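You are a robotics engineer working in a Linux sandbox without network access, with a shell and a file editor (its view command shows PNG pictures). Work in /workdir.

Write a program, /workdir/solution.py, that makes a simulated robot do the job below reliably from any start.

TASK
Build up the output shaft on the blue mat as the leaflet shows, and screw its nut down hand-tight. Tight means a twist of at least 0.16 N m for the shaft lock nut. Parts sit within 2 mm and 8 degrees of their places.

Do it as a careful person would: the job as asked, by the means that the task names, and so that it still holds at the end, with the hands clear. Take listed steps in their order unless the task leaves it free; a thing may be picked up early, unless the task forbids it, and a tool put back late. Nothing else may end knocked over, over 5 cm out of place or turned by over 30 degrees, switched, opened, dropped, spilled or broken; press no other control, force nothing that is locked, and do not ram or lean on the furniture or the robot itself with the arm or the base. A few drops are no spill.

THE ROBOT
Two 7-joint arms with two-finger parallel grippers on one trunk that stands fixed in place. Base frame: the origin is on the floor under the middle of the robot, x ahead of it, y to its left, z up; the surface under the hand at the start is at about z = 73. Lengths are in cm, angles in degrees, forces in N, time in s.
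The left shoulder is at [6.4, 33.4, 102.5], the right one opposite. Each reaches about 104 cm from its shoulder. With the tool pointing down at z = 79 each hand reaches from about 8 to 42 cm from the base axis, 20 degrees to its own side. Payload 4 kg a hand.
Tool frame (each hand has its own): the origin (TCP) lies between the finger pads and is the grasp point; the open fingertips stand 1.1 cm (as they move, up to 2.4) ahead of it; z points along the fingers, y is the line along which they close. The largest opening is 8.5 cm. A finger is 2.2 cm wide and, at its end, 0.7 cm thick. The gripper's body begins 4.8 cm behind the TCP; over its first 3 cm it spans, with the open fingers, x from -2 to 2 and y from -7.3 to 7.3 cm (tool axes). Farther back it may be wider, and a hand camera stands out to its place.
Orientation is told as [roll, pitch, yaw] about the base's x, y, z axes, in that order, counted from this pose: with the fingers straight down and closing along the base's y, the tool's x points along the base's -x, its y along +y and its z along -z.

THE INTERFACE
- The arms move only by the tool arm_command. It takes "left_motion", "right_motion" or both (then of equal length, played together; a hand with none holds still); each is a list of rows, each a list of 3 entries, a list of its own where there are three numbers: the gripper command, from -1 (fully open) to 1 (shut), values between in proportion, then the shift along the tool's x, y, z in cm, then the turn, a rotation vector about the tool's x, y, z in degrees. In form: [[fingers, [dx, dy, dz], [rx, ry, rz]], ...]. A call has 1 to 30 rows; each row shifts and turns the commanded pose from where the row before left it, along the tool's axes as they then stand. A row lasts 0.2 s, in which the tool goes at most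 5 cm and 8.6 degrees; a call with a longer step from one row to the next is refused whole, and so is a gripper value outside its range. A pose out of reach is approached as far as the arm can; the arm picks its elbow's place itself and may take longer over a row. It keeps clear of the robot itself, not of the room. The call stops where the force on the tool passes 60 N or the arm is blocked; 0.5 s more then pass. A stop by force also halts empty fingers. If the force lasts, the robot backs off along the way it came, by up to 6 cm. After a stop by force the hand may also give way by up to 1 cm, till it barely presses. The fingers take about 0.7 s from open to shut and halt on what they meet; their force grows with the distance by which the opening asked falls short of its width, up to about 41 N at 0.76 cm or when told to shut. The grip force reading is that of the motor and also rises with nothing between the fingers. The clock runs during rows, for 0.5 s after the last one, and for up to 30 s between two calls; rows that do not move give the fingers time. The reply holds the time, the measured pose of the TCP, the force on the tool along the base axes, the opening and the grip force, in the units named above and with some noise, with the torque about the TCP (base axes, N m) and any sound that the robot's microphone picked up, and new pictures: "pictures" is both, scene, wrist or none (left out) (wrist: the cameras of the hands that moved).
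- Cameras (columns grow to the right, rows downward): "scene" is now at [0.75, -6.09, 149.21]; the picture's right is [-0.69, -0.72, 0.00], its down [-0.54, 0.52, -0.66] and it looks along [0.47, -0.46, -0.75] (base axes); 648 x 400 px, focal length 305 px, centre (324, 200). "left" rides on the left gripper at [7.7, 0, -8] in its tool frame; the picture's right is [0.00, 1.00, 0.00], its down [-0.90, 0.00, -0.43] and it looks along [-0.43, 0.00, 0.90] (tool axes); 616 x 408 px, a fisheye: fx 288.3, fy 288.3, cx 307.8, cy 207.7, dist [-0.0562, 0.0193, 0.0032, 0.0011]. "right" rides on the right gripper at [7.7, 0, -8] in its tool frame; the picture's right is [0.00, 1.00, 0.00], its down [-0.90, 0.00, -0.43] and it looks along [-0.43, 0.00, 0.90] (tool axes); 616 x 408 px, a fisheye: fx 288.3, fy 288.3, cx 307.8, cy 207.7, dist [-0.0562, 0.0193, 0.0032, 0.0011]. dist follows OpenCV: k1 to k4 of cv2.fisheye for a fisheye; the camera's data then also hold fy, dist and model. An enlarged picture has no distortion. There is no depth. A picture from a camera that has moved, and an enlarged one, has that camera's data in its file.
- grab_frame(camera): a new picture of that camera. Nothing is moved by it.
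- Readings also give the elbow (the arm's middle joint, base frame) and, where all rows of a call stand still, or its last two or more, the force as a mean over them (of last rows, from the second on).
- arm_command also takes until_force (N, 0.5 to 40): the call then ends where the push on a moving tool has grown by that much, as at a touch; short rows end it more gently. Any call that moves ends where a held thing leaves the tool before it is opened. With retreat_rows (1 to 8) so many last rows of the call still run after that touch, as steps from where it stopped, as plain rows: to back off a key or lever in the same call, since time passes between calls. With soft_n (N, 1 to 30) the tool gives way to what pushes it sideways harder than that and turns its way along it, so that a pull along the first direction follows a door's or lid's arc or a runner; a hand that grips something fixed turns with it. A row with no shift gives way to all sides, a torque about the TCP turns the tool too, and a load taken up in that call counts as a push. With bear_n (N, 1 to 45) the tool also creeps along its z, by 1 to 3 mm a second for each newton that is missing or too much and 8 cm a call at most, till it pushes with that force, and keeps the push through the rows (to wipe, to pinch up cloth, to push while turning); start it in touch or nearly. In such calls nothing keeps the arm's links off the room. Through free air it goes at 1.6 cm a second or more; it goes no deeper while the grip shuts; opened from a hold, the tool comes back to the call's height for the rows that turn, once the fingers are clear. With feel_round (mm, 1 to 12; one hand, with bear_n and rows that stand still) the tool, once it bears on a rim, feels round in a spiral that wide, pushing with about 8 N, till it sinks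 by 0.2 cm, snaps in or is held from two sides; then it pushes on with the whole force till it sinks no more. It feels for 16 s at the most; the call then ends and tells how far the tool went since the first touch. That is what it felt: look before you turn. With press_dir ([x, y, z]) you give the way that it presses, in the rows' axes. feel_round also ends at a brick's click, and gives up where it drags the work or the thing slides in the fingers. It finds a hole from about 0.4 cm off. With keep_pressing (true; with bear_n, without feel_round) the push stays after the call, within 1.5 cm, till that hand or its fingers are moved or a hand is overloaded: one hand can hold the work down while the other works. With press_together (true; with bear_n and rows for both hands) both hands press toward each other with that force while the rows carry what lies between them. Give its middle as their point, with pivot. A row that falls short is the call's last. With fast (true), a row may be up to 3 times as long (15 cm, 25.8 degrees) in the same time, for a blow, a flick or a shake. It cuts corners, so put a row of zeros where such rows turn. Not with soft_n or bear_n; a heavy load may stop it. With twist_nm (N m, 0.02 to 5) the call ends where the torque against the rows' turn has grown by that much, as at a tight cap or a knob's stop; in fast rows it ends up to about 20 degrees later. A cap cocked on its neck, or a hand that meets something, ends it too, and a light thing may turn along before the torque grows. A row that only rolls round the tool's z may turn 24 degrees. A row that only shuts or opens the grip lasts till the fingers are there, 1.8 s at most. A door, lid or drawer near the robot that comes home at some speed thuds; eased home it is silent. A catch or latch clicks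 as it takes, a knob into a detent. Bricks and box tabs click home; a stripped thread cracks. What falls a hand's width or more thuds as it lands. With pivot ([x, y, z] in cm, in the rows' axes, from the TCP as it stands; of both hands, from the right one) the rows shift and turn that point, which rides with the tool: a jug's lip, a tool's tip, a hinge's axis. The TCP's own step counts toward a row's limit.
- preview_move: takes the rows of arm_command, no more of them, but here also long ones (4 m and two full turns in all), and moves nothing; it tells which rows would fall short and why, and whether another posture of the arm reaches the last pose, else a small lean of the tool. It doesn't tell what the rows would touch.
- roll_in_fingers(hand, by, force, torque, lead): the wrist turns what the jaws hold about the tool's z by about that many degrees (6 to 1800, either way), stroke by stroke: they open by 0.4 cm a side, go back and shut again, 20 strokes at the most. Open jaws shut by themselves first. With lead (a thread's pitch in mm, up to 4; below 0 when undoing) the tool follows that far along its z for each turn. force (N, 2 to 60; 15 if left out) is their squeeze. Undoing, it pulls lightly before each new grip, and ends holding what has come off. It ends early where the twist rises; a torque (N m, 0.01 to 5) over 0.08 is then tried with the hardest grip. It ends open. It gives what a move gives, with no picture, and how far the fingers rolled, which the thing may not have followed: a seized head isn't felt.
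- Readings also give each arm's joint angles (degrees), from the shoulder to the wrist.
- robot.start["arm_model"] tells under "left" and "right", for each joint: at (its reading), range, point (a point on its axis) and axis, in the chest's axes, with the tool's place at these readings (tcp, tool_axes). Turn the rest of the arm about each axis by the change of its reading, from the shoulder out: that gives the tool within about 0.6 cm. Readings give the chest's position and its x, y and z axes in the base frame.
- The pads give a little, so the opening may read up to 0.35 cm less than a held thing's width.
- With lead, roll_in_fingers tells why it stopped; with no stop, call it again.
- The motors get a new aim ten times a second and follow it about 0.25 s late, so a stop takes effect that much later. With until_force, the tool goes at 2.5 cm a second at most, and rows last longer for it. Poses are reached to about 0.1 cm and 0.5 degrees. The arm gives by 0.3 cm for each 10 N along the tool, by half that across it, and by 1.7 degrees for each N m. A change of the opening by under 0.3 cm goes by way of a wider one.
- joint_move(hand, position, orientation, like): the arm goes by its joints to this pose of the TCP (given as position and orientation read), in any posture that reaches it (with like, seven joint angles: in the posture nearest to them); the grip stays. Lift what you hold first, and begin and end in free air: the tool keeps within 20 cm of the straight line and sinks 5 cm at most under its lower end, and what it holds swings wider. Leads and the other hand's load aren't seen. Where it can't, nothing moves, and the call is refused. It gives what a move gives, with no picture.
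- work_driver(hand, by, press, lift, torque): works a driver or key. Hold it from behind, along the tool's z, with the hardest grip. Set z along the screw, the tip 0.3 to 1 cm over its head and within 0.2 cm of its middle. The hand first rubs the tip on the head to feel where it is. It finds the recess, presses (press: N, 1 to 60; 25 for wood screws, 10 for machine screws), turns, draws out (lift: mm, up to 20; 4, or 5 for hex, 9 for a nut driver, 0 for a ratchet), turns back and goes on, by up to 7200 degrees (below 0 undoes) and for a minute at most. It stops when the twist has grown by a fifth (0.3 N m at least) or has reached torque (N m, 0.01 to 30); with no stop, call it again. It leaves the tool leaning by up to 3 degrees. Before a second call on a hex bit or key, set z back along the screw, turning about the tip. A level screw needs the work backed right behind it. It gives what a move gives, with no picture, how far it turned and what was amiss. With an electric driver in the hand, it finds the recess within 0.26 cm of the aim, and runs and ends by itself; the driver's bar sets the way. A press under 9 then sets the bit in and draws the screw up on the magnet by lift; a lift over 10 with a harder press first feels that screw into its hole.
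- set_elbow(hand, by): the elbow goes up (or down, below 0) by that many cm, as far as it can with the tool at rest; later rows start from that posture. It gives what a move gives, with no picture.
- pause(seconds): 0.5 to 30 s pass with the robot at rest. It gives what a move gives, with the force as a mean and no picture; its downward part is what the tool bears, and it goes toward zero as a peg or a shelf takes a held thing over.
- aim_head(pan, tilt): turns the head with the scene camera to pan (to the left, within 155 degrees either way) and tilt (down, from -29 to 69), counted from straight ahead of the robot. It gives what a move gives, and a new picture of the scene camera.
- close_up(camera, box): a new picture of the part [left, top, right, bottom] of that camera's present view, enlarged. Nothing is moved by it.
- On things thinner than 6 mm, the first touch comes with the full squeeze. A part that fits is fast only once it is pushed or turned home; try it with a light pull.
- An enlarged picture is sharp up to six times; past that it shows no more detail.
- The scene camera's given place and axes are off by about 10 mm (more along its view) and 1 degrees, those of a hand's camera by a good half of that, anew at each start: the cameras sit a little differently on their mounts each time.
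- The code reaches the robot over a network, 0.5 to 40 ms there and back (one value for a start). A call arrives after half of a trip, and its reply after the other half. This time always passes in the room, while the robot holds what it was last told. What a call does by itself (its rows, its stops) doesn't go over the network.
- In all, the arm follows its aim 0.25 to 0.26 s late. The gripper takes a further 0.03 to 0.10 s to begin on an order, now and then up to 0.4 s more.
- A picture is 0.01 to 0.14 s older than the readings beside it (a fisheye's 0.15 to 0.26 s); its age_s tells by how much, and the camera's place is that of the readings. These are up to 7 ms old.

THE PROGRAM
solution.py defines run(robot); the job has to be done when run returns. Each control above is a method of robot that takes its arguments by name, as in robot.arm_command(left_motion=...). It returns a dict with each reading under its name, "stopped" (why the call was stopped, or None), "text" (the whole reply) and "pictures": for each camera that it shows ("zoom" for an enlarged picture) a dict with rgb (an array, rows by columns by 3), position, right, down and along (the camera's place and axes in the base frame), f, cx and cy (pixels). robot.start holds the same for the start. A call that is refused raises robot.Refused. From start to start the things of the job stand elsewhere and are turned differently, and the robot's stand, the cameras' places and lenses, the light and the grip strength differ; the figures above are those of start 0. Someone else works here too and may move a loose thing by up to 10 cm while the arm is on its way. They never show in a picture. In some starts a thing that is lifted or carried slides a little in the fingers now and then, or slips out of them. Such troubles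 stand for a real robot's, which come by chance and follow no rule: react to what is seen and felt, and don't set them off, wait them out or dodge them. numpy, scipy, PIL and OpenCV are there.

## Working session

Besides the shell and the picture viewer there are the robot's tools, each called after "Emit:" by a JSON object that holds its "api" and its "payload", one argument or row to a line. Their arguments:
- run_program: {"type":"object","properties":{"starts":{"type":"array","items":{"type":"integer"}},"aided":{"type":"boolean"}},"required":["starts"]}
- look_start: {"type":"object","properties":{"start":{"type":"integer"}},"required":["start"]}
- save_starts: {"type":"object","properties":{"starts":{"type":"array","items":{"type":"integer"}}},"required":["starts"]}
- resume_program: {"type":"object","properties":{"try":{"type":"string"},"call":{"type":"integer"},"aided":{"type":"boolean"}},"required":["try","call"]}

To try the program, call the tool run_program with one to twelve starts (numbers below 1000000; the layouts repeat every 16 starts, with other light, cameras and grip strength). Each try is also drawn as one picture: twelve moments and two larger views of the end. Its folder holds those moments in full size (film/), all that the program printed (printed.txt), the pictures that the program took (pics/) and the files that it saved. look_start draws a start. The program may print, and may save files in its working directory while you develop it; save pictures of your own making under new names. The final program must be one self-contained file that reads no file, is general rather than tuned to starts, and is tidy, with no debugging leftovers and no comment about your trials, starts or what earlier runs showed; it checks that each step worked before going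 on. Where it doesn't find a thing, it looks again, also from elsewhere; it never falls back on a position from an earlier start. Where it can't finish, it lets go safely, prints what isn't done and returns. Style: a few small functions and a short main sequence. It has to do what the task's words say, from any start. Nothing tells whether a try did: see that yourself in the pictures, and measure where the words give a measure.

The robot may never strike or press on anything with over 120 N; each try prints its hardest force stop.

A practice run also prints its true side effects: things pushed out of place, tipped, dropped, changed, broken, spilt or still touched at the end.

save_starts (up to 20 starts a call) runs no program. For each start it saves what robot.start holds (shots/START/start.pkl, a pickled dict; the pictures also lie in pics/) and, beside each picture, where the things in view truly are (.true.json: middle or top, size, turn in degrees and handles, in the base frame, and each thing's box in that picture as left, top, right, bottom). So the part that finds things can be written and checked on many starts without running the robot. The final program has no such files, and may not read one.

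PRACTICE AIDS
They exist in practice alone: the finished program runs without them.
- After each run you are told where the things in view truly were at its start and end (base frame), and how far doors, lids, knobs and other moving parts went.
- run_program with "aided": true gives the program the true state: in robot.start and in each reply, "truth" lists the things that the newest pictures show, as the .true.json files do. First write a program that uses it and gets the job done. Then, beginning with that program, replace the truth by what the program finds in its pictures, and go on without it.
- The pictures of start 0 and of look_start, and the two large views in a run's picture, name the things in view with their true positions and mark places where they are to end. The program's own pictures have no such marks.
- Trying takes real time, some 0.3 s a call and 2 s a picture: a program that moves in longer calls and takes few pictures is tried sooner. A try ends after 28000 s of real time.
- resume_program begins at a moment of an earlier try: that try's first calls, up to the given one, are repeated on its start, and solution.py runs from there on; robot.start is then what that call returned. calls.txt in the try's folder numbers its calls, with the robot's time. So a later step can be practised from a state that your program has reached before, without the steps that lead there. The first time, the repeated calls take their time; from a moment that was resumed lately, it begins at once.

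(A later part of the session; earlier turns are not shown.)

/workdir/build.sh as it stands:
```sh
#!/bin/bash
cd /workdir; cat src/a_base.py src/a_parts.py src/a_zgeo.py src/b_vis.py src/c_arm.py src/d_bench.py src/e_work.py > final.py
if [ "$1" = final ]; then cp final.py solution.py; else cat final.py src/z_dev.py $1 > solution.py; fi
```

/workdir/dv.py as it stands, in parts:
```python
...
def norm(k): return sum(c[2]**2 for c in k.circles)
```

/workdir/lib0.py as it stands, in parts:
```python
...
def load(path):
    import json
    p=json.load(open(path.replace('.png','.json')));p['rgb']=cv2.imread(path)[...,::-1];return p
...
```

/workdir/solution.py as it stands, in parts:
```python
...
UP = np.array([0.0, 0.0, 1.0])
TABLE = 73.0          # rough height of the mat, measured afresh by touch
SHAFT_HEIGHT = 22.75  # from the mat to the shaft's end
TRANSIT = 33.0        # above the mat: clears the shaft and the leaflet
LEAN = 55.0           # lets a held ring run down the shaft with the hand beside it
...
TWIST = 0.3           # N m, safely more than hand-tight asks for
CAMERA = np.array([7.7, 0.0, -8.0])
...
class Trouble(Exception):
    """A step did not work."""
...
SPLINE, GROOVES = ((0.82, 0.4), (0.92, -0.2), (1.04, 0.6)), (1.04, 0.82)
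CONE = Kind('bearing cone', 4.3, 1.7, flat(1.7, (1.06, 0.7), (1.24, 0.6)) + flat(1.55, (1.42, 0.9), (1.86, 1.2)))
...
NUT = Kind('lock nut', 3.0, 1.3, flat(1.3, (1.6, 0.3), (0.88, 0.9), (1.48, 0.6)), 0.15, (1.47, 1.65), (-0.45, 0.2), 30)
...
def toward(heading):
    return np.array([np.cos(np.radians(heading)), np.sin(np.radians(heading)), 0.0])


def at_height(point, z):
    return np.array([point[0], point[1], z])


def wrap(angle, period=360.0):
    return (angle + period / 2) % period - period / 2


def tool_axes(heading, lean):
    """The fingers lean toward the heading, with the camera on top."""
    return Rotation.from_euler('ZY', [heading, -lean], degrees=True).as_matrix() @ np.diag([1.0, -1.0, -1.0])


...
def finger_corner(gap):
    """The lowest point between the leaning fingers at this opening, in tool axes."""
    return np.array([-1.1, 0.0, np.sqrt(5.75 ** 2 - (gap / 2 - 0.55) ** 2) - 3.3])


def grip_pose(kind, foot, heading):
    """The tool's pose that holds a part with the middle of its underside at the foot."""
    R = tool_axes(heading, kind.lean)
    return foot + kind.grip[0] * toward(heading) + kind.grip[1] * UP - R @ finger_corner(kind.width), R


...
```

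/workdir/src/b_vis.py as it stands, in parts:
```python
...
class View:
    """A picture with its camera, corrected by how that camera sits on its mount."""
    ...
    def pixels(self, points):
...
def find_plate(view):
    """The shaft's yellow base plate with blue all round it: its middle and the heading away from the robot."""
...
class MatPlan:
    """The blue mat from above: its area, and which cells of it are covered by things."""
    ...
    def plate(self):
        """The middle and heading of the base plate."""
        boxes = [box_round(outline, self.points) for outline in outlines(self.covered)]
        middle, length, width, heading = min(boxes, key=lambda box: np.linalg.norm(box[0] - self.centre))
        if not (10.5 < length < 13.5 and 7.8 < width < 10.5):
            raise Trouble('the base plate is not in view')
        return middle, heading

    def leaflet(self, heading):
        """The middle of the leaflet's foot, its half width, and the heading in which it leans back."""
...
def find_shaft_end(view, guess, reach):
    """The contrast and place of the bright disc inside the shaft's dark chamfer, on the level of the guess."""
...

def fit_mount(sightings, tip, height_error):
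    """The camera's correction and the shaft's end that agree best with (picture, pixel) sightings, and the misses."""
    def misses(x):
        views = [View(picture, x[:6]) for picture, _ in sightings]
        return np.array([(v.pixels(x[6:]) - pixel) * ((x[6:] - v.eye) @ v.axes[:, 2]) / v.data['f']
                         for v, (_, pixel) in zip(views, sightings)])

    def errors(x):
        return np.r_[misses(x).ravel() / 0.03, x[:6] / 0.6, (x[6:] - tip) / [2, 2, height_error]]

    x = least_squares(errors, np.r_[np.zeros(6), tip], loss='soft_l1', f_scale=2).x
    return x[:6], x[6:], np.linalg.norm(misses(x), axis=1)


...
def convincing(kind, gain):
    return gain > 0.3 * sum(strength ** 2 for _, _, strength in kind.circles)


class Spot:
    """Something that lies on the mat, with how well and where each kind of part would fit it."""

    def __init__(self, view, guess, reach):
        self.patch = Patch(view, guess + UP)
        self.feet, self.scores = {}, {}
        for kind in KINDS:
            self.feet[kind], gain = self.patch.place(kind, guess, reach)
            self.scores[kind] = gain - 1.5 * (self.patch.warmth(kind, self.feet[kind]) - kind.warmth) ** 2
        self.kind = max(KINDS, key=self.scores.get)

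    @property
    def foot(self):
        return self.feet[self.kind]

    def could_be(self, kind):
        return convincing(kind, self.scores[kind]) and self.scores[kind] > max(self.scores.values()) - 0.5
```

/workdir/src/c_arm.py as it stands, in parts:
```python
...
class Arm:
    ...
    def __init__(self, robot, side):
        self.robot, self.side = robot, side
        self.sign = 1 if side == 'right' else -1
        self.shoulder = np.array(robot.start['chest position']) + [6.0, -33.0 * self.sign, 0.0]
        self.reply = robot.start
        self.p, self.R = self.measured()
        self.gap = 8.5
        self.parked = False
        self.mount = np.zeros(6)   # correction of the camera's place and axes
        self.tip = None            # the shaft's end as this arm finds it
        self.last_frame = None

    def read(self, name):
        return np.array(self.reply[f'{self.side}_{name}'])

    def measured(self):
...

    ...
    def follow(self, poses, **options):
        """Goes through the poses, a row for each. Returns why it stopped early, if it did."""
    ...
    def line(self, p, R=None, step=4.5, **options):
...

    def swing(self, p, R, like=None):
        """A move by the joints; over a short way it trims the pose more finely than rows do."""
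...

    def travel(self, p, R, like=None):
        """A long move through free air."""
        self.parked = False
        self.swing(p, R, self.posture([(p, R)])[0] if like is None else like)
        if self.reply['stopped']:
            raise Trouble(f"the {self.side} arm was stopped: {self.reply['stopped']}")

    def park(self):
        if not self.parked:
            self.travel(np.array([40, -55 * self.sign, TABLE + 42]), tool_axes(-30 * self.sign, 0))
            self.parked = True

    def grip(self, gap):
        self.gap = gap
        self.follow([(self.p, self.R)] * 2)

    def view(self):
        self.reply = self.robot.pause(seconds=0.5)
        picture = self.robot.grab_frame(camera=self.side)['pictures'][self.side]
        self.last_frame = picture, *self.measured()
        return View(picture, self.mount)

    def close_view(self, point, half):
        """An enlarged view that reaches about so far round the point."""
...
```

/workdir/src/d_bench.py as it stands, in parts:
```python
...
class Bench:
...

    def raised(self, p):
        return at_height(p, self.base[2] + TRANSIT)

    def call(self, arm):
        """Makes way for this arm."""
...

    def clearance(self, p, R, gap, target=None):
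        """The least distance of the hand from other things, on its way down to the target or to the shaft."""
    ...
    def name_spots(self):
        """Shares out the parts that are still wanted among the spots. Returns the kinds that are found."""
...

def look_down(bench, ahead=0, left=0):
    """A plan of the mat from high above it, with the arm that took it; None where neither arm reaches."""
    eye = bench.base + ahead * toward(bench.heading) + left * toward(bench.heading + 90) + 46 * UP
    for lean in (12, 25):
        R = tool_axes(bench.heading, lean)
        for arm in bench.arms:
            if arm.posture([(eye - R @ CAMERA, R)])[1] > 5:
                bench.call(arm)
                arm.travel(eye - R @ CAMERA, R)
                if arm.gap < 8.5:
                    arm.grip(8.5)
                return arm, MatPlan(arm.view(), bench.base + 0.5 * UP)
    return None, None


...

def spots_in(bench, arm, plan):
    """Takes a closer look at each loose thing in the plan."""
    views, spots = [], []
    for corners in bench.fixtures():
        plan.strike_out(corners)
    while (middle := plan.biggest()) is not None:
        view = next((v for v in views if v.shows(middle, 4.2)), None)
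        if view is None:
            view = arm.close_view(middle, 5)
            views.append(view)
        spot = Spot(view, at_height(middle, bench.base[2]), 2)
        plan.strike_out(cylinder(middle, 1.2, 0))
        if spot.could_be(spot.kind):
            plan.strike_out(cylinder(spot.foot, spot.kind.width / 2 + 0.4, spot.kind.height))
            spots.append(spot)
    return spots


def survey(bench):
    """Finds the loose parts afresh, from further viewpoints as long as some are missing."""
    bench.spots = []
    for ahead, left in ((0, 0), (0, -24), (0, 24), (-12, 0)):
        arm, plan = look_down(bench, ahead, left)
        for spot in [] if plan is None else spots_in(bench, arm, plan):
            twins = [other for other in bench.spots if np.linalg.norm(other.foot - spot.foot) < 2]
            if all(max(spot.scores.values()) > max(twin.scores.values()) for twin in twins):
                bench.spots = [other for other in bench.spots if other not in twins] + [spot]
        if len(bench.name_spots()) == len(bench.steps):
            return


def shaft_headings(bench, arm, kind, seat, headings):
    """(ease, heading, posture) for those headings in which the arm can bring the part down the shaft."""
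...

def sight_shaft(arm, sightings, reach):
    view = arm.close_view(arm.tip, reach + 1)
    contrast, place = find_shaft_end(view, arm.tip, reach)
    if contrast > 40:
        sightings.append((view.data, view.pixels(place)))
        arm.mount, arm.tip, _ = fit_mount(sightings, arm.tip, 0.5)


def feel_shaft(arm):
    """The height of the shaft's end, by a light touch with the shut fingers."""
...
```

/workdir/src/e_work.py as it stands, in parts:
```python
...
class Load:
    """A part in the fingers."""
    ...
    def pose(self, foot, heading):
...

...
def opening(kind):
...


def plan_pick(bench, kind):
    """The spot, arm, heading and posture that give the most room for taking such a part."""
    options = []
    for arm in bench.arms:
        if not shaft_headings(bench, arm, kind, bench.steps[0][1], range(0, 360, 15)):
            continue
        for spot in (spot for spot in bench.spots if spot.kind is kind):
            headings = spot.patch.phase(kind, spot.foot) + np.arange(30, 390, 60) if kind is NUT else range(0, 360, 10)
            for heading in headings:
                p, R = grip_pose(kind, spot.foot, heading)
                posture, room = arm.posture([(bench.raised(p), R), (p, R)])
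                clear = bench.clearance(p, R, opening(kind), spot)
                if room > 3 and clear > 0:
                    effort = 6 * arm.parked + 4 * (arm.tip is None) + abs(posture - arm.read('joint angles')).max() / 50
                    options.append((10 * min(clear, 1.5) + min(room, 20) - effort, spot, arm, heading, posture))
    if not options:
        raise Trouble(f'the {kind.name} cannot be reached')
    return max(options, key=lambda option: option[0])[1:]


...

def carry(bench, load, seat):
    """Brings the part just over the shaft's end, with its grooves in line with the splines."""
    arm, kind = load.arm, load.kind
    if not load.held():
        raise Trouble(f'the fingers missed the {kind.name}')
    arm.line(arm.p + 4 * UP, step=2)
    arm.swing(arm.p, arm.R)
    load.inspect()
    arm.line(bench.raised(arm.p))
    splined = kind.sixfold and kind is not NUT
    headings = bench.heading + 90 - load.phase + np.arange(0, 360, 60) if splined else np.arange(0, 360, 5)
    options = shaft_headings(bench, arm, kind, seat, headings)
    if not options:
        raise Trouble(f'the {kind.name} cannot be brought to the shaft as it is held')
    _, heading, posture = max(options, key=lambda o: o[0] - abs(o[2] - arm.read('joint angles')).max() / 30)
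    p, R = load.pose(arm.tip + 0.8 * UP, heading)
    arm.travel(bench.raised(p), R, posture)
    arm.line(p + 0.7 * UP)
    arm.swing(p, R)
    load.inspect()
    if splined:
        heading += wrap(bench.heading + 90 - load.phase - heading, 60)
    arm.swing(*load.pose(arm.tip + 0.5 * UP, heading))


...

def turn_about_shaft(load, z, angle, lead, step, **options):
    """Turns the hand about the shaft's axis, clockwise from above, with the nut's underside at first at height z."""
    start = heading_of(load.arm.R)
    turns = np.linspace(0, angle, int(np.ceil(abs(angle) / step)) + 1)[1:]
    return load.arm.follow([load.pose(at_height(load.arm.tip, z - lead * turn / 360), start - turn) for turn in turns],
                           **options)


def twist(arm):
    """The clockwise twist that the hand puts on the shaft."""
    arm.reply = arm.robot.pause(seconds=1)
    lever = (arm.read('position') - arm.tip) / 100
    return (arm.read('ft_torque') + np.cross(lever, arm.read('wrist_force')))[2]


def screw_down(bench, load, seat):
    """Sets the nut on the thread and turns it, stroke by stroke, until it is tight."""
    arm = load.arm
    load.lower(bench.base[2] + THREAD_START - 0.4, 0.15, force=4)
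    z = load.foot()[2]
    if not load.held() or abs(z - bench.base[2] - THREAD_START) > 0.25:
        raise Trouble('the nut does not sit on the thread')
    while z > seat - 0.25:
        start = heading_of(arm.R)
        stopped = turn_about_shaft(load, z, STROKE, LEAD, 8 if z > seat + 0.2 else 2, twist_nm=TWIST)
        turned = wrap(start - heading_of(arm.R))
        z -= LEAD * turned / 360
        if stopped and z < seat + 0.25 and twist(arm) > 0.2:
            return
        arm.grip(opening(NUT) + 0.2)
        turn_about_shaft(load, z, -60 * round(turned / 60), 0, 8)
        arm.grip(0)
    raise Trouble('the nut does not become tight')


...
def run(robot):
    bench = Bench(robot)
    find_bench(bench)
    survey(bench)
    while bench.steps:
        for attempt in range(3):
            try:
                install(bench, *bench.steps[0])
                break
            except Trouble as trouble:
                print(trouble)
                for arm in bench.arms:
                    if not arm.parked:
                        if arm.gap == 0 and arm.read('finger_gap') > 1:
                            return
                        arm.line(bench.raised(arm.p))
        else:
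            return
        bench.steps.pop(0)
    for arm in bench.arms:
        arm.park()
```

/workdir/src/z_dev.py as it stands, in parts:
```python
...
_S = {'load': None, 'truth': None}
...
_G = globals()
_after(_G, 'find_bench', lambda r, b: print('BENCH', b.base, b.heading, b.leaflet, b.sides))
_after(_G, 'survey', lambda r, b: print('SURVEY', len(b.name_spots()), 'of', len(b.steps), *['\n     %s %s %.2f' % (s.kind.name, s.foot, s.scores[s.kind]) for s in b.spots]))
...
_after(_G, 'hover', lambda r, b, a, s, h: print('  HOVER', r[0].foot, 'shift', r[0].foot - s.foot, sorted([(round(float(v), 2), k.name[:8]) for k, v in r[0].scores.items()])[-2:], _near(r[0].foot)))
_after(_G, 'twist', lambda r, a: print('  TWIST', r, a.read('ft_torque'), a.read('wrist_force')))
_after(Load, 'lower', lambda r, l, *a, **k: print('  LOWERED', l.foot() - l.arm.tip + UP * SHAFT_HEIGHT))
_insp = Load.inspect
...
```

View /workdir/v/a.png

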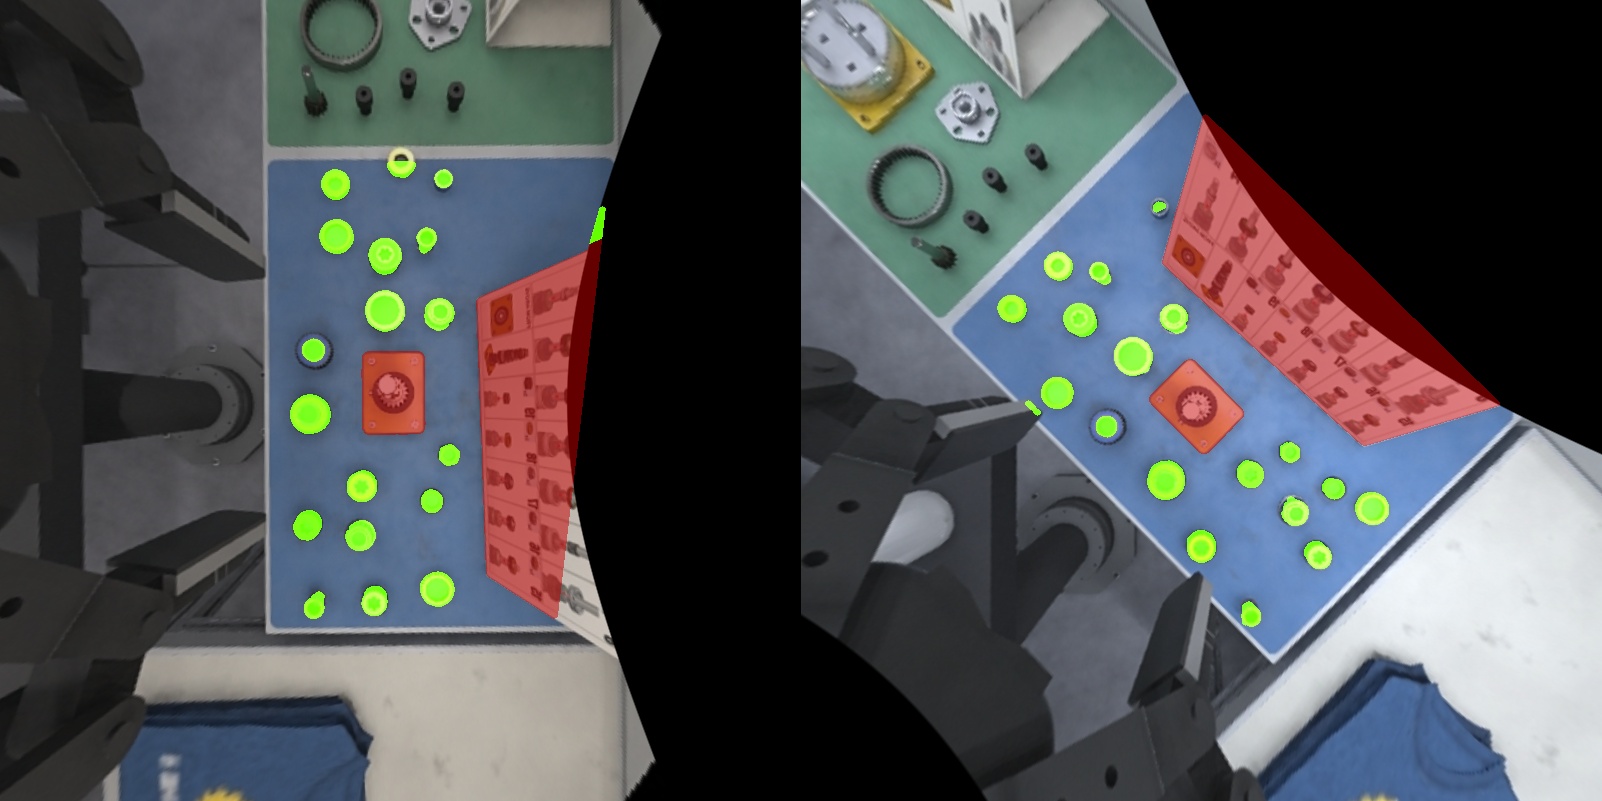

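View /workdir/v/b.png

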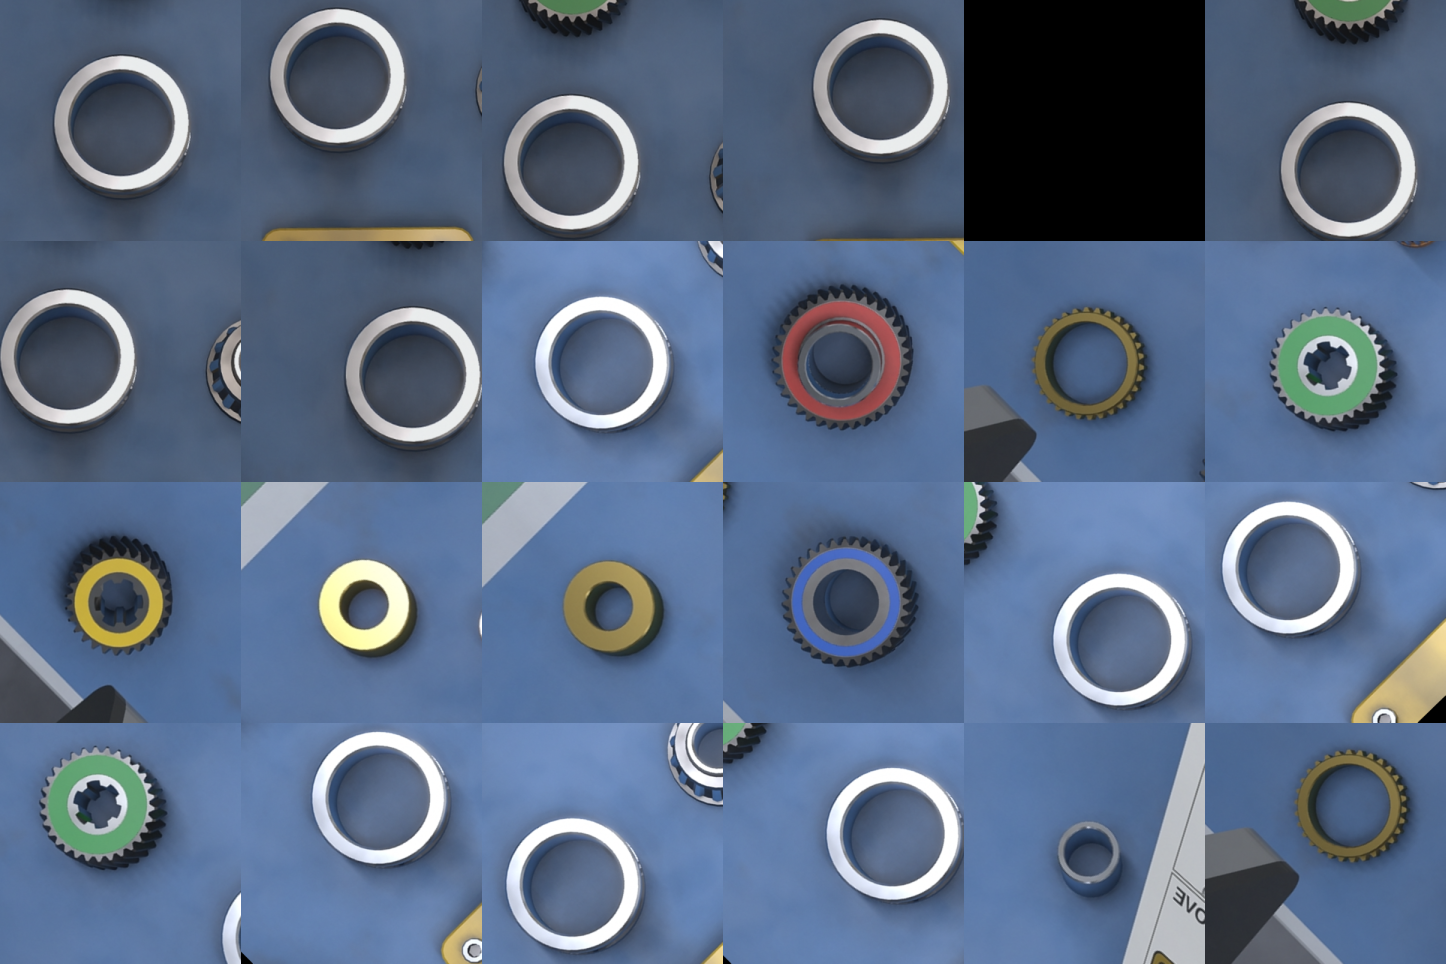

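```bash
cd /workdir && python3 - <<'E'
import re
def sub(f,a,b):
    s=open(f).read();assert s.count(a)==1,(f,a,s.count(a));open(f,'w').write(s.replace(a,b))
def between(f,a,b,new):
    s=open(f).read();i=s.index(a);j=s.index(b,i) if b else len(s);open(f,'w').write(s[:i]+new+s[j:])
sub('src/b_vis.py','def fit_mount(sightings, tip, height_error):','def fit_mount(sightings, tip, doubt):')
sub('src/b_vis.py','(x[6:] - tip) / [2, 2, height_error]]','(x[6:] - tip) / doubt]')
sub('src/b_vis.py',"        return convincing(kind, self.scores[kind]) and self.scores[kind] > max(self.scores.values()) - 0.5","        return convincing(kind, self.scores[kind])")
sub('src/c_arm.py',"        self.tip = None            # the shaft's end as this arm finds it\n","        self.calibrated = False\n")
between('src/c_arm.py','    def travel(','    def park(','''    def travel(self, p, R, like=None):
        """A long move through free air, if need be by way of an easy pose in between."""
        like = self.posture([(p, R)])[0] if like is None else like
        self.parked = False
        try:
            self.swing(p, R, like)
        except self.robot.Refused:
            x, y, _ = (p + self.p) / 2 - self.shoulder
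            heading = np.degrees(np.arctan2(y, x))
            via = (at_height(self.shoulder + np.clip(np.hypot(x, y), 45, 62) * toward(heading), TABLE + TRANSIT + 4),
                   tool_axes(heading, 20))
            self.swing(*via, self.posture([via])[0])
            self.swing(p, R, like)
        if self.reply['stopped']:
            raise Trouble(f"the {self.side} arm was stopped: {self.reply['stopped']}")

''')
sub('src/d_bench.py','''    def raised(self, p):''','''    @property
    def tip(self):
        return self.base + SHAFT_HEIGHT * UP

    def raised(self, p):''')
between('src/d_bench.py','def look_down(','def spots_in(','''def viewpoints(bench, shifts):
    """(arm, p, R) for looking down on the mat from these shifts ahead and to the left, where an arm reaches them."""
    for ahead, left in shifts:
        eye = bench.base + ahead * toward(bench.heading) + left * toward(bench.heading + 90) + 46 * UP
        poses = [(eye - R @ CAMERA, R) for R in (tool_axes(bench.heading, 12), tool_axes(bench.heading, 25))]
        yield from [(arm, *pose) for pose in poses for arm in bench.arms if arm.posture([pose])[1] > 5][:1]


def look_down(bench, arm, p, R):
    bench.call(arm)
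    arm.travel(p, R)
    arm.grip(8.5)
    return MatPlan(arm.view(), bench.base + 0.5 * UP)


def find_bench(bench):
    """Finds the shaft with the head's camera, then measures the place from above."""
    found = find_plate(View(bench.robot.start['pictures']['scene']))
    for pan, tilt in ((0, 45), (-45, 50), (45, 50), (-20, 35), (20, 35), (-90, 50), (90, 50)):
        if found is None:
            bench.call(None)
            found = find_plate(View(bench.robot.aim_head(pan=pan, tilt=tilt)['pictures']['scene']))
    if found is None:
        raise Trouble('the shaft is nowhere to be seen')
    bench.base, bench.heading = at_height(found[0], TABLE), found[1]
    for viewpoint in viewpoints(bench, ((0, 0), (-3, 0), (0, 3), (0, -3), (3, 0))):
        try:
            plan = look_down(bench, *viewpoint)
            middle, bench.heading = plan.plate()
        except Trouble as trouble:
            print(f'{trouble}: looking from elsewhere')
            continue
        bench.base = at_height(middle, TABLE)
        bench.leaflet = plan.leaflet(bench.heading)
        across = (plan.points[plan.area > 0] - bench.base) @ toward(bench.heading + 90)
        bench.sides = across.min(), across.max()
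        return
    raise Trouble('the base plate cannot be measured')


''')
between('src/d_bench.py','def survey(','        twins =','''def survey(bench):
    """Finds the loose parts afresh, from further viewpoints as long as some are missing."""
    bench.spots = []
    for arm, p, R in viewpoints(bench, ((0, 0), (0, -24), (0, 24), (-12, 0))):
        calibrate(bench, arm)
        for spot in spots_in(bench, arm, look_down(bench, arm, p, R)):
    ''')
between('src/d_bench.py','def sight_shaft(',None,'''def feel_shaft(arm, tip):
    """The height of the shaft's end, by a light touch with the shut fingers."""
    arm.grip(0)
    arm.line(tip + 1.5 * UP - arm.R @ finger_corner(0))
    touched = arm.line(arm.p - 4 * UP, step=0.15, until_force=3)
    p, R = arm.measured()
    arm.line(arm.p + 3 * UP)
    if not touched:
        raise Trouble('the end of the shaft is not where it seemed')
    return (p + R @ finger_corner(0))[2]


def calibrate(bench, arm):
    """Looks at the shaft's end from two sides, for the camera's correction. The first arm also fixes that end."""
    if arm.calibrated:
        return
    bench.call(arm)
    options = shaft_headings(bench, arm, CONE, SHAFT_HEIGHT, bench.heading + np.arange(-120, 121, 10))
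    easy = [option for option in options if option[0] >= min(20, max(ease for ease, _, _ in options))]
    first = not any(other.calibrated for other in bench.arms)
    tip, sightings, doubt = bench.tip, [], [2, 2, 0.5] if first else 0.02
    arm.grip(8.5)
    for (_, heading, posture), side in zip(easy[:1] + easy[-1:], (6, -6)):
        R = tool_axes(heading, LEAN)
        arm.travel(tip + 12 * UP - R @ finger_corner(3), R, posture)
        for shift in (12 * UP, 8 * UP + side * R[:, 1], 5 * UP - side * R[:, 1], 2 * UP):
            if arm.posture([(tip + shift - R @ finger_corner(3), R)])[1] > 0:
                arm.line(tip + shift - R @ finger_corner(3))
                arm.wait()
                view = arm.close_view(tip, 3)
                contrast, place = find_shaft_end(view, tip, 1.5 if sightings else 2.2)
                if contrast > 40:
                    sightings.append((view.data, view.pixels(place)))
                    arm.mount, tip, _ = fit_mount(sightings, bench.tip, doubt)
        if first and side < 0 and len(sightings) > 3:
            tip[2], doubt = feel_shaft(arm, tip), [2, 2, 0.01]
        arm.line(bench.raised(arm.p))
    if len(sightings) < 4:
        raise Trouble('the end of the shaft is hard to see')
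    arm.mount, tip, misses = fit_mount(sightings, tip if first else bench.tip, doubt)
    if np.median(misses) > 0.08:
        raise Trouble('the views of the shaft disagree')
    bench.base, arm.calibrated = tip - SHAFT_HEIGHT * UP, True


''')
between('src/c_arm.py','    def grip(','        picture = self.robot.grab','''    def grip(self, gap):
        if gap != self.gap:
            self.gap = gap
            self.follow([(self.p, self.R)] * 2)

    def wait(self, seconds=0.5):
        self.reply = self.robot.pause(seconds=seconds)

    def view(self):
        self.wait()
''')
between('src/e_work.py','def plan_pick(','def carry(','''def spline_headings(bench, phase):
    """The tool headings that bring grooves of this phase in the hand into line with the shaft's splines."""
    return bench.heading + 90 - phase + np.arange(0, 360, 60)


def plan_pick(bench, kind):
    """The spot, arm, heading and posture that give the most room for taking such a part to the shaft."""
    options = []
    for arm, spot in ((arm, spot) for arm in bench.arms for spot in bench.spots if spot.kind is kind):
        at_shaft = shaft_headings(bench, arm, kind, bench.steps[0][1], range(0, 360, 5))
        phase = spot.patch.phase(kind, spot.foot) if kind.sixfold else 0
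        for heading in phase + np.arange(30, 390, 60) if kind is NUT else range(0, 360, 10):
            p, R = grip_pose(kind, spot.foot, heading)
            posture, room = arm.posture([(bench.raised(p), R), (p, R)])
            eases = [ease for ease, there, _ in at_shaft if kind.sixfold is not GROOVES
                     or abs(wrap(spline_headings(bench, phase - heading) - there)).min() < 3]
            clear = bench.clearance(p, R, opening(kind), spot)
            if room > 3 and clear > 0 and eases:
                effort = 6 * arm.parked + 4 * (not arm.calibrated) + abs(posture - arm.read('joint angles')).max() / 50
                options.append((10 * min(clear, 1.5) + min(room, max(eases), 20) - effort, spot, arm, heading, posture))
    if not options:
        raise Trouble(f'the {kind.name} cannot be reached')
    return max(options, key=lambda option: option[0])[1:]


def hover(bench, arm, spot, heading):
    """Comes close over the part and finds it afresh from there. Returns it, with the heading to grip it in."""
    kind = spot.kind
    arm.gap = opening(kind)
    for _ in range(3):
        p, R = grip_pose(kind, spot.foot, heading)
        arm.line(p + 4 * UP, R)
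        arm.swing(p + 4 * UP, R)
        seen = Spot(arm.close_view(spot.foot + UP, 4.7), at_height(spot.foot, bench.base[2]), 1.5)
        bench.spots[bench.spots.index(spot)] = seen
        if not seen.could_be(seen.kind):
            raise Trouble(f'the {kind.name} is no longer where it was')
        if seen.scores[kind] < seen.scores[seen.kind] - 0.4:
            seen.scores[kind] = 0
            return seen, heading
        seen.kind = kind
        if kind is NUT:
            heading += wrap(seen.patch.phase(kind, seen.foot) + 30 - heading, 60)
        shift, spot = np.linalg.norm(seen.foot - spot.foot), seen
        if bench.clearance(*grip_pose(kind, spot.foot, heading), opening(kind), spot) < -0.2:
            raise Trouble(f'there is no room beside the {kind.name}')
        if shift < 0.6:
            return spot, heading
    raise Trouble(f'the {kind.name} does not keep still')


def approach(bench, kind):
    """Brings a hand over a part that proves from close by to be of this kind."""
    for _ in range(3):
        if kind not in bench.name_spots():
            survey(bench)
        if kind not in bench.name_spots():
            break
        spot, arm, heading, posture = plan_pick(bench, kind)
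        calibrate(bench, arm)
        bench.call(arm)
        p, R = grip_pose(kind, spot.foot, heading)
        arm.travel(bench.raised(p), R, posture)
        spot, heading = hover(bench, arm, spot, heading)
        if spot.kind is kind:
            return arm, spot, heading
        arm.line(bench.raised(arm.p))
    raise Trouble(f'the {kind.name} is nowhere to be seen')


def pick(bench, kind):
    """Takes such a part from the mat."""
    arm, spot, heading = approach(bench, kind)
    p, R = grip_pose(kind, spot.foot, heading)
    arm.line(p + 3 * UP, R)
    if arm.line(p + 0.15 * UP, step=0.5, until_force=6):
        raise Trouble(f'the fingers met something beside the {kind.name}')
    arm.swing(p, R)
    arm.grip(0)
    bench.spots.remove(spot)
    return Load(arm, kind, spot.foot)


''')
s=open('src/e_work.py').read()
s=s.replace("splined = kind.sixfold and kind is not NUT\n    headings = bench.heading + 90 - load.phase + np.arange(0, 360, 60) if splined else np.arange(0, 360, 5)","headings = spline_headings(bench, load.phase) if kind.sixfold is GROOVES else range(0, 360, 5)")
s=s.replace("    if splined:\n        heading += wrap(bench.heading + 90 - load.phase - heading, 60)","    if kind.sixfold is GROOVES:\n        heading += wrap(spline_headings(bench, load.phase)[0] - heading, 60)")
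s=s.replace("load.pose(arm.tip","load.pose(bench.tip").replace("def turn_about_shaft(load, z,","def turn_about_shaft(bench, load, z,").replace("turn_about_shaft(load, z,","turn_about_shaft(bench, load, z,").replace("at_height(load.arm.tip,","at_height(bench.tip,")
s=s.replace("def twist(arm):","def twist(bench, arm):").replace("twist(arm) >","twist(bench, arm) >").replace("    arm.reply = arm.robot.pause(seconds=1)\n","    arm.wait(1)\n").replace("- arm.tip) / 100","- bench.tip) / 100")
s=s.replace("                print(trouble)\n","                print(trouble)\n                bench.spots = []\n")
open('src/e_work.py','w').write(s)
s=open('src/z_dev.py').read()
s=s.replace("lambda r, a: print('  TWIST'","lambda r, b, a: print('  TWIST'").replace("l.foot() - l.arm.tip + UP * SHAFT_HEIGHT","l.foot() - _S['b'].base").replace("lambda r, b: print('BENCH',","lambda r, b: _S.update(b=b) or print('BENCH',")
open('src/z_dev.py','w').write(s)
E
cat > src/zz_short.py <<'E'
_inst = install
def install(bench, kind, seat):
    if len(bench.steps) <= 14: raise SystemError('enough')
    _inst(bench, kind, seat)
E
./build.sh src/zz_short.py; python3 -c "import solution"; grep -n "arm.tip" solution.py
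```

```text
(no output)
```

Emit:
{"api": "run_program", "payload": {
  "starts": [0,1],
  "aided": true
}}

```text
start 0: the program ran to its end; ended at 220 s after 153 calls; force stops 0; side effects: none; picture: runs/020_start0/film.png
truly, at the start (base frame, cm): shaft bearing cone middle [61.8, -34.3, 73.8], turned 142.0 degrees; bronze thrust ring middle [28.0, -70.6, 73.4], turned -176.0 degrees; needle cage middle [60.3, -19.9, 74.1], turned 5.0 degrees; red-marked gear middle [53.6, -39.2, 74.1], turned 154.0 degrees; brass synchro ring middle [25.9, -59.8, 73.4], turned -11.0 degrees; dark synchro hub middle [53.4, -25.3, 73.8], turned 172.0 degrees; grooved shift sleeve middle [36.8, -57.5, 73.8], turned 128.0 degrees; needle cage middle [40.4, -74.4, 74.1], turned -164.0 degrees; brass synchro ring middle [72.4, -32.8, 73.4], turned -133.0 degrees; blue-marked gear middle [36.1, -44.7, 74.1], turned 10.0 degrees; wide black distance ring middle [66.8, -40.1, 73.4], turned 47.0 degrees; green-marked gear middle [29.2, -50.3, 73.7], turned -45.0 degrees; bright distance collar middle [34.3, -65.8, 73.5], turned 123.0 degrees; yellow-marked gear middle [44.9, -33.7, 73.7], turned -40.0 degrees; white-marked gear middle [65.9, -25.8, 73.7], turned 36.0 degrees; shaft bearing cone middle [42.9, -65.4, 73.8], turned 77.0 degrees
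truly, at the end (base frame, cm): shaft bearing cone middle [47.8, -50.5, 77.8], turned 97.0 degrees; bronze thrust ring middle [47.8, -50.5, 79.1], turned -131.0 degrees; needle cage middle [47.8, -50.5, 80.6], turned -36.0 degrees; red-marked gear middle [47.8, -50.5, 80.6], turned 139.0 degrees; brass synchro ring middle [25.9, -59.8, 73.4], turned -11.0 degrees; dark synchro hub middle [53.4, -25.3, 73.8], turned 172.0 degrees; grooved shift sleeve middle [36.8, -57.5, 73.8], turned 128.0 degrees; needle cage middle [40.4, -74.4, 74.1], turned -164.0 degrees; brass synchro ring middle [72.4, -32.8, 73.4], turned -133.0 degrees; blue-marked gear middle [36.1, -44.7, 74.1], turned 10.0 degrees; wide black distance ring middle [66.8, -40.1, 73.4], turned 47.0 degrees; green-marked gear middle [29.2, -50.3, 73.7], turned -45.0 degrees; bright distance collar middle [34.3, -65.8, 73.5], turned 123.0 degrees; yellow-marked gear middle [44.9, -33.7, 73.7], turned -40.0 degrees; white-marked gear middle [65.9, -25.8, 73.7], turned 36.0 degrees; shaft bearing cone middle [42.9, -65.4, 73.8], turned 77.0 degrees
-marked gear', [53.6, -39.3, 78.1], 154.0, 0)]
   #142 202.3 arm_cr  p [53.07, -38.25, 105.83] F [0.8, 0.5, -2.6] T [-0.06, -0.06, 0.01] gap 5.99 q [66, 33, 61, 102, 32, 55, -99]  
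   #143 203.7 jointr  p [47.62, -49.56, 105.89] F [-0.4, 0.1, -3.2] T [0.03, 0.01, 0.0] gap 5.99 q [54, 29, 60, 106, 36, 57, -104]  
   #144 204.6 arm_cr  p [47.69, -49.46, 99.17] F [-0.5, 0.4, -1.4] T [0.07, 0.01, 0.0] gap 5.99 q [51, 37, 58, 112, 34, 47, -109]  
   #145 205.4 jointr  p [47.68, -49.5, 98.6] F [-0.1, -0.3, -2.0] T [0.04, -0.01, 0.0] gap 5.99 q [51, 37, 58, 112, 34, 46, -110]  
  INSPECT [ 47.73 -50.52  96.45] shift [-0.02 -0.02  0.  ] phase -25.0 mid z 97.55 [('red-marked gear', [47.8, -50.5, 97.7], 139.0, 0)]
   #147 206.2 jointr  p [47.68, -49.53, 98.26] F [0.7, 0.9, -2.3] T [0.02, -0.04, 0.03] gap 5.99 q [51, 38, 58, 112, 34, 46, -110]  
   #148 212.7 arm_cr {'until_force': 8} p [47.72, -49.51, 83.65] F [-0.7, -1.1, -2.8] T [0.02, -0.01, -0.03] gap 5.99 q [46, 58, 52, 116, 28, 28, -121]  
   #149 213.6 arm_cr {'until_force': 8} p [47.64, -49.45, 82.54] F [-0.3, 0.0, -3.0] T [0.04, 0.03, -0.01] gap 5.99 q [46, 60, 51, 116, 28, 26, -122]  
  LOWERED [-0.04  0.07  7.53]
   #150 215.9 arm_cr {'until_force': 8} p [47.7, -49.42, 81.5] F [-0.2, 1.3, -0.3] T [0.0, -0.03, 0.0] gap 5.99 q [46, 62, 51, 116, 27, 26, -123] stopped in row 8 (right hand): the force on the tool changed by as much as was asked; the commanded pose now lies on the row's line, as far along as the tool got ["stopped in row 8 (right hand): the force on the tool changed by as much as was asked; the commanded pose now lies on the row's line, as far along as the tool got"]
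  LOWERED [0.03 0.08 6.5 ]
   #151 217.1 arm_cr  p [47.7, -49.42, 81.5] F [0.0, 0.1, 0.5] T [0.0, 0.0, 0.0] gap 7.55 q [46, 62, 51, 116, 27, 26, -123]  
   #152 218.0 arm_cr  p [47.17, -44.53, 82.58] F [0.1, -0.3, -0.5] T [-0.03, 0.01, 0.04] gap 7.53 q [52, 60, 49, 115, 24, 33, -123]  
   #153 219.7 arm_cr  p [47.29, -44.39, 105.83] F [-0.6, 0.2, -0.1] T [-0.01, 0.0, -0.02] gap 7.54 q [60, 31, 60, 104, 33, 62, -105]  
Traceback (most recent call last):
  File "solution.py", line 977, in run
    try: _run(_Spy(robot))
         ~~~~^^^^^^^^^^^^^
  File "solution.py", line 914, in run
    install(bench, *bench.steps[0])
    ~~~~~~~^^^^^^^^^^^^^^^^^^^^^^^^
  File "solution.py", line 981, in install
    if len(bench.steps) <= 14: raise SystemError('enough')
                               ^^^^^^^^^^^^^^^^^^^^^^^^^^^
SystemError: enough

start 1: the program ran to its end; ended at 204 s after 136 calls; force stops 0; side effects: none; picture: runs/020_start1/film.png
truly, at the start (base frame, cm): shaft bearing cone middle [64.2, 19.7, 73.8], turned -168.0 degrees; bronze thrust ring middle [70.9, -37.1, 73.4], turned -80.0 degrees; needle cage middle [57.7, 29.6, 74.1], turned 69.0 degrees; red-marked gear middle [56.9, 1.1, 74.1], turned 163.0 degrees; brass synchro ring middle [61.0, -25.9, 73.4], turned 12.0 degrees; dark synchro hub middle [56.4, 17.9, 73.8], turned -160.0 degrees; grooved shift sleeve middle [68.3, -14.3, 73.8], turned 164.0 degrees; needle cage middle [74.5, -24.7, 74.1], turned -87.0 degrees; brass synchro ring middle [76.0, 27.8, 73.4], turned -106.0 degrees; blue-marked gear middle [57.8, -8.3, 74.1], turned 30.0 degrees; wide black distance ring middle [75.2, 14.5, 73.4], turned 98.0 degrees; green-marked gear middle [68.4, -22.7, 73.7],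 turned -3.0 degrees; bright distance collar middle [77.3, -34.1, 73.5], turned -157.0 degrees; yellow-marked gear middle [64.7, 12.0, 73.7], turned 9.0 degrees; white-marked gear middle [66.4, 29.4, 73.7], turned 88.0 degrees; shaft bearing cone middle [76.6, -14.0, 73.8], turned 136.0 degrees
truly, at the end (base frame, cm): shaft bearing cone middle [69.5, -2.0, 77.8], turned 167.0 degrees; bronze thrust ring middle [70.9, -37.1, 73.4], turned -80.0 degrees; needle cage middle [69.5, -2.0, 80.6], turned 30.0 degrees; red-marked gear middle [69.5, -1.9, 80.6], turned 158.0 degrees; brass synchro ring middle [61.0, -25.9, 73.4], turned 12.0 degrees; dark synchro hub middle [56.4, 17.9, 73.8], turned -160.0 degrees; grooved shift sleeve middle [68.3, -14.3, 73.8], turned 164.0 degrees; needle cage middle [74.5, -24.7, 74.1], turned -87.0 degrees; brass synchro ring middle [76.0, 27.8, 73.4], turned -106.0 degrees; blue-marked gear middle [57.8, -8.3, 74.1], turned 30.0 degrees; wide black distance ring middle [75.2, 14.5, 73.4], turned 98.0 degrees; green-marked gear middle [68.4, -22.7, 73.7], turned -3.0 degrees; bright distance collar middle [77.3, -34.1, 73.5], turned -157.0 degrees; yellow-marked gear middle [64.7, 12.0, 73.7], turned 9.0 degrees; white-marked gear middle [66.4, 29.4, 73.7], turned 88.0 degrees; shaft bearing cone middle [76.6, -14.0, 73.8], turned 136.0 degrees
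, 35, -143]  
   #122 182.4 arm_cr  p [56.09, 1.33, 78.97] F [-0.7, 0.0, -2.9] T [-0.01, -0.02, 0.03] gap 6.01 q [74, 60, 25, 95, 64, 37, -138]  
   #123 183.1 jointr  p [56.1, 1.38, 78.98] F [0.0, 0.7, -2.8] T [0.05, 0.01, 0.03] gap 6.01 q [74, 60, 25, 95, 64, 37, -138]  
  INSPECT [56.96  1.08 76.82] shift [-0.03  0.02  0.  ] phase -20.0 mid z 77.92 [('red-marked gear', [57.0, 1.1, 78.1], 163.0, 0)]
   #125 185.0 arm_cr  p [55.86, 1.32, 105.54] F [-0.7, -0.5, -2.2] T [0.03, -0.02, -0.01] gap 6.01 q [70, 33, 19, 86, 52, 59, -102]  
   #126 186.8 jointr  p [68.73, -1.62, 105.82] F [-0.2, -0.6, -2.6] T [0.0, -0.04, 0.0] gap 6.01 q [47, 42, 1, 67, 58, 64, -95]  
   #127 187.7 arm_cr  p [68.66, -1.56, 99.27] F [-0.2, 0.3, -2.2] T [0.0, 0.03, -0.01] gap 6.01 q [48, 46, 4, 72, 61, 58, -104]  
   #128 188.5 jointr  p [68.69, -1.58, 98.48] F [0.0, 0.8, -1.8] T [0.0, 0.02, 0.03] gap 6.01 q [48, 46, 4, 73, 61, 58, -105]  
  INSPECT [69.56 -1.96 96.32] shift [ 0.05 -0.    0.  ] phase -25.0 mid z 97.42 [('red-marked gear', [69.5, -2.0, 97.6], 158.0, 0)]
   #130 189.4 jointr  p [68.64, -1.61, 98.27] F [0.1, 1.0, -1.7] T [-0.03, 0.02, 0.01] gap 6.01 q [49, 46, 4, 73, 62, 58, -105]  
   #131 195.9 arm_cr {'until_force': 8} p [68.64, -1.62, 83.52] F [0.8, -1.1, -2.1] T [-0.01, 0.03, -0.01] gap 6.01 q [51, 59, 8, 77, 69, 49, -123]  
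   #132 196.8 arm_cr {'until_force': 8} p [68.7, -1.59, 82.58] F [0.0, 0.7, -2.3] T [0.0, 0.04, -0.03] gap 6.01 q [51, 60, 8, 77, 69, 48, -124]  
  LOWERED [0.07 0.   7.58]
   #133 199.0 arm_cr {'until_force': 8} p [68.66, -1.56, 81.51] F [-1.1, -0.9, 4.1] T [-0.02, -0.02, 0.03] gap 6.01 q [51, 61, 9, 77, 70, 48, -126]  
  LOWERED [0.04 0.03 6.51]
   #134 201.0 arm_cr  p [68.65, -1.56, 81.51] F [-0.2, -0.3, -0.4] T [-0.01, 0.01, -0.03] gap 7.57 q [51, 61, 9, 77, 69, 48, -126]  
   #135 201.9 arm_cr  p [64.11, 0.45, 82.02] F [0.0, -1.0, 0.1] T [0.0, 0.0, -0.05] gap 7.57 q [56, 60, 9, 81, 68, 50, -129]  
   #136 203.6 arm_cr  p [64.08, 0.45, 105.66] F [0.2, 0.7, -0.7] T [-0.03, -0.02, 0.0] gap 7.57 q [53, 40, 3, 71, 58, 66, -100]  
Traceback (most recent call last):
  File "solution.py", line 977, in run
    try: _run(_Spy(robot))
         ~~~~^^^^^^^^^^^^^
  File "solution.py", line 914, in run
    install(bench, *bench.steps[0])
    ~~~~~~~^^^^^^^^^^^^^^^^^^^^^^^^
  File "solution.py", line 981, in install
    if len(bench.steps) <= 14: raise SystemError('enough')
                               ^^^^^^^^^^^^^^^^^^^^^^^^^^^
SystemError: enough
```

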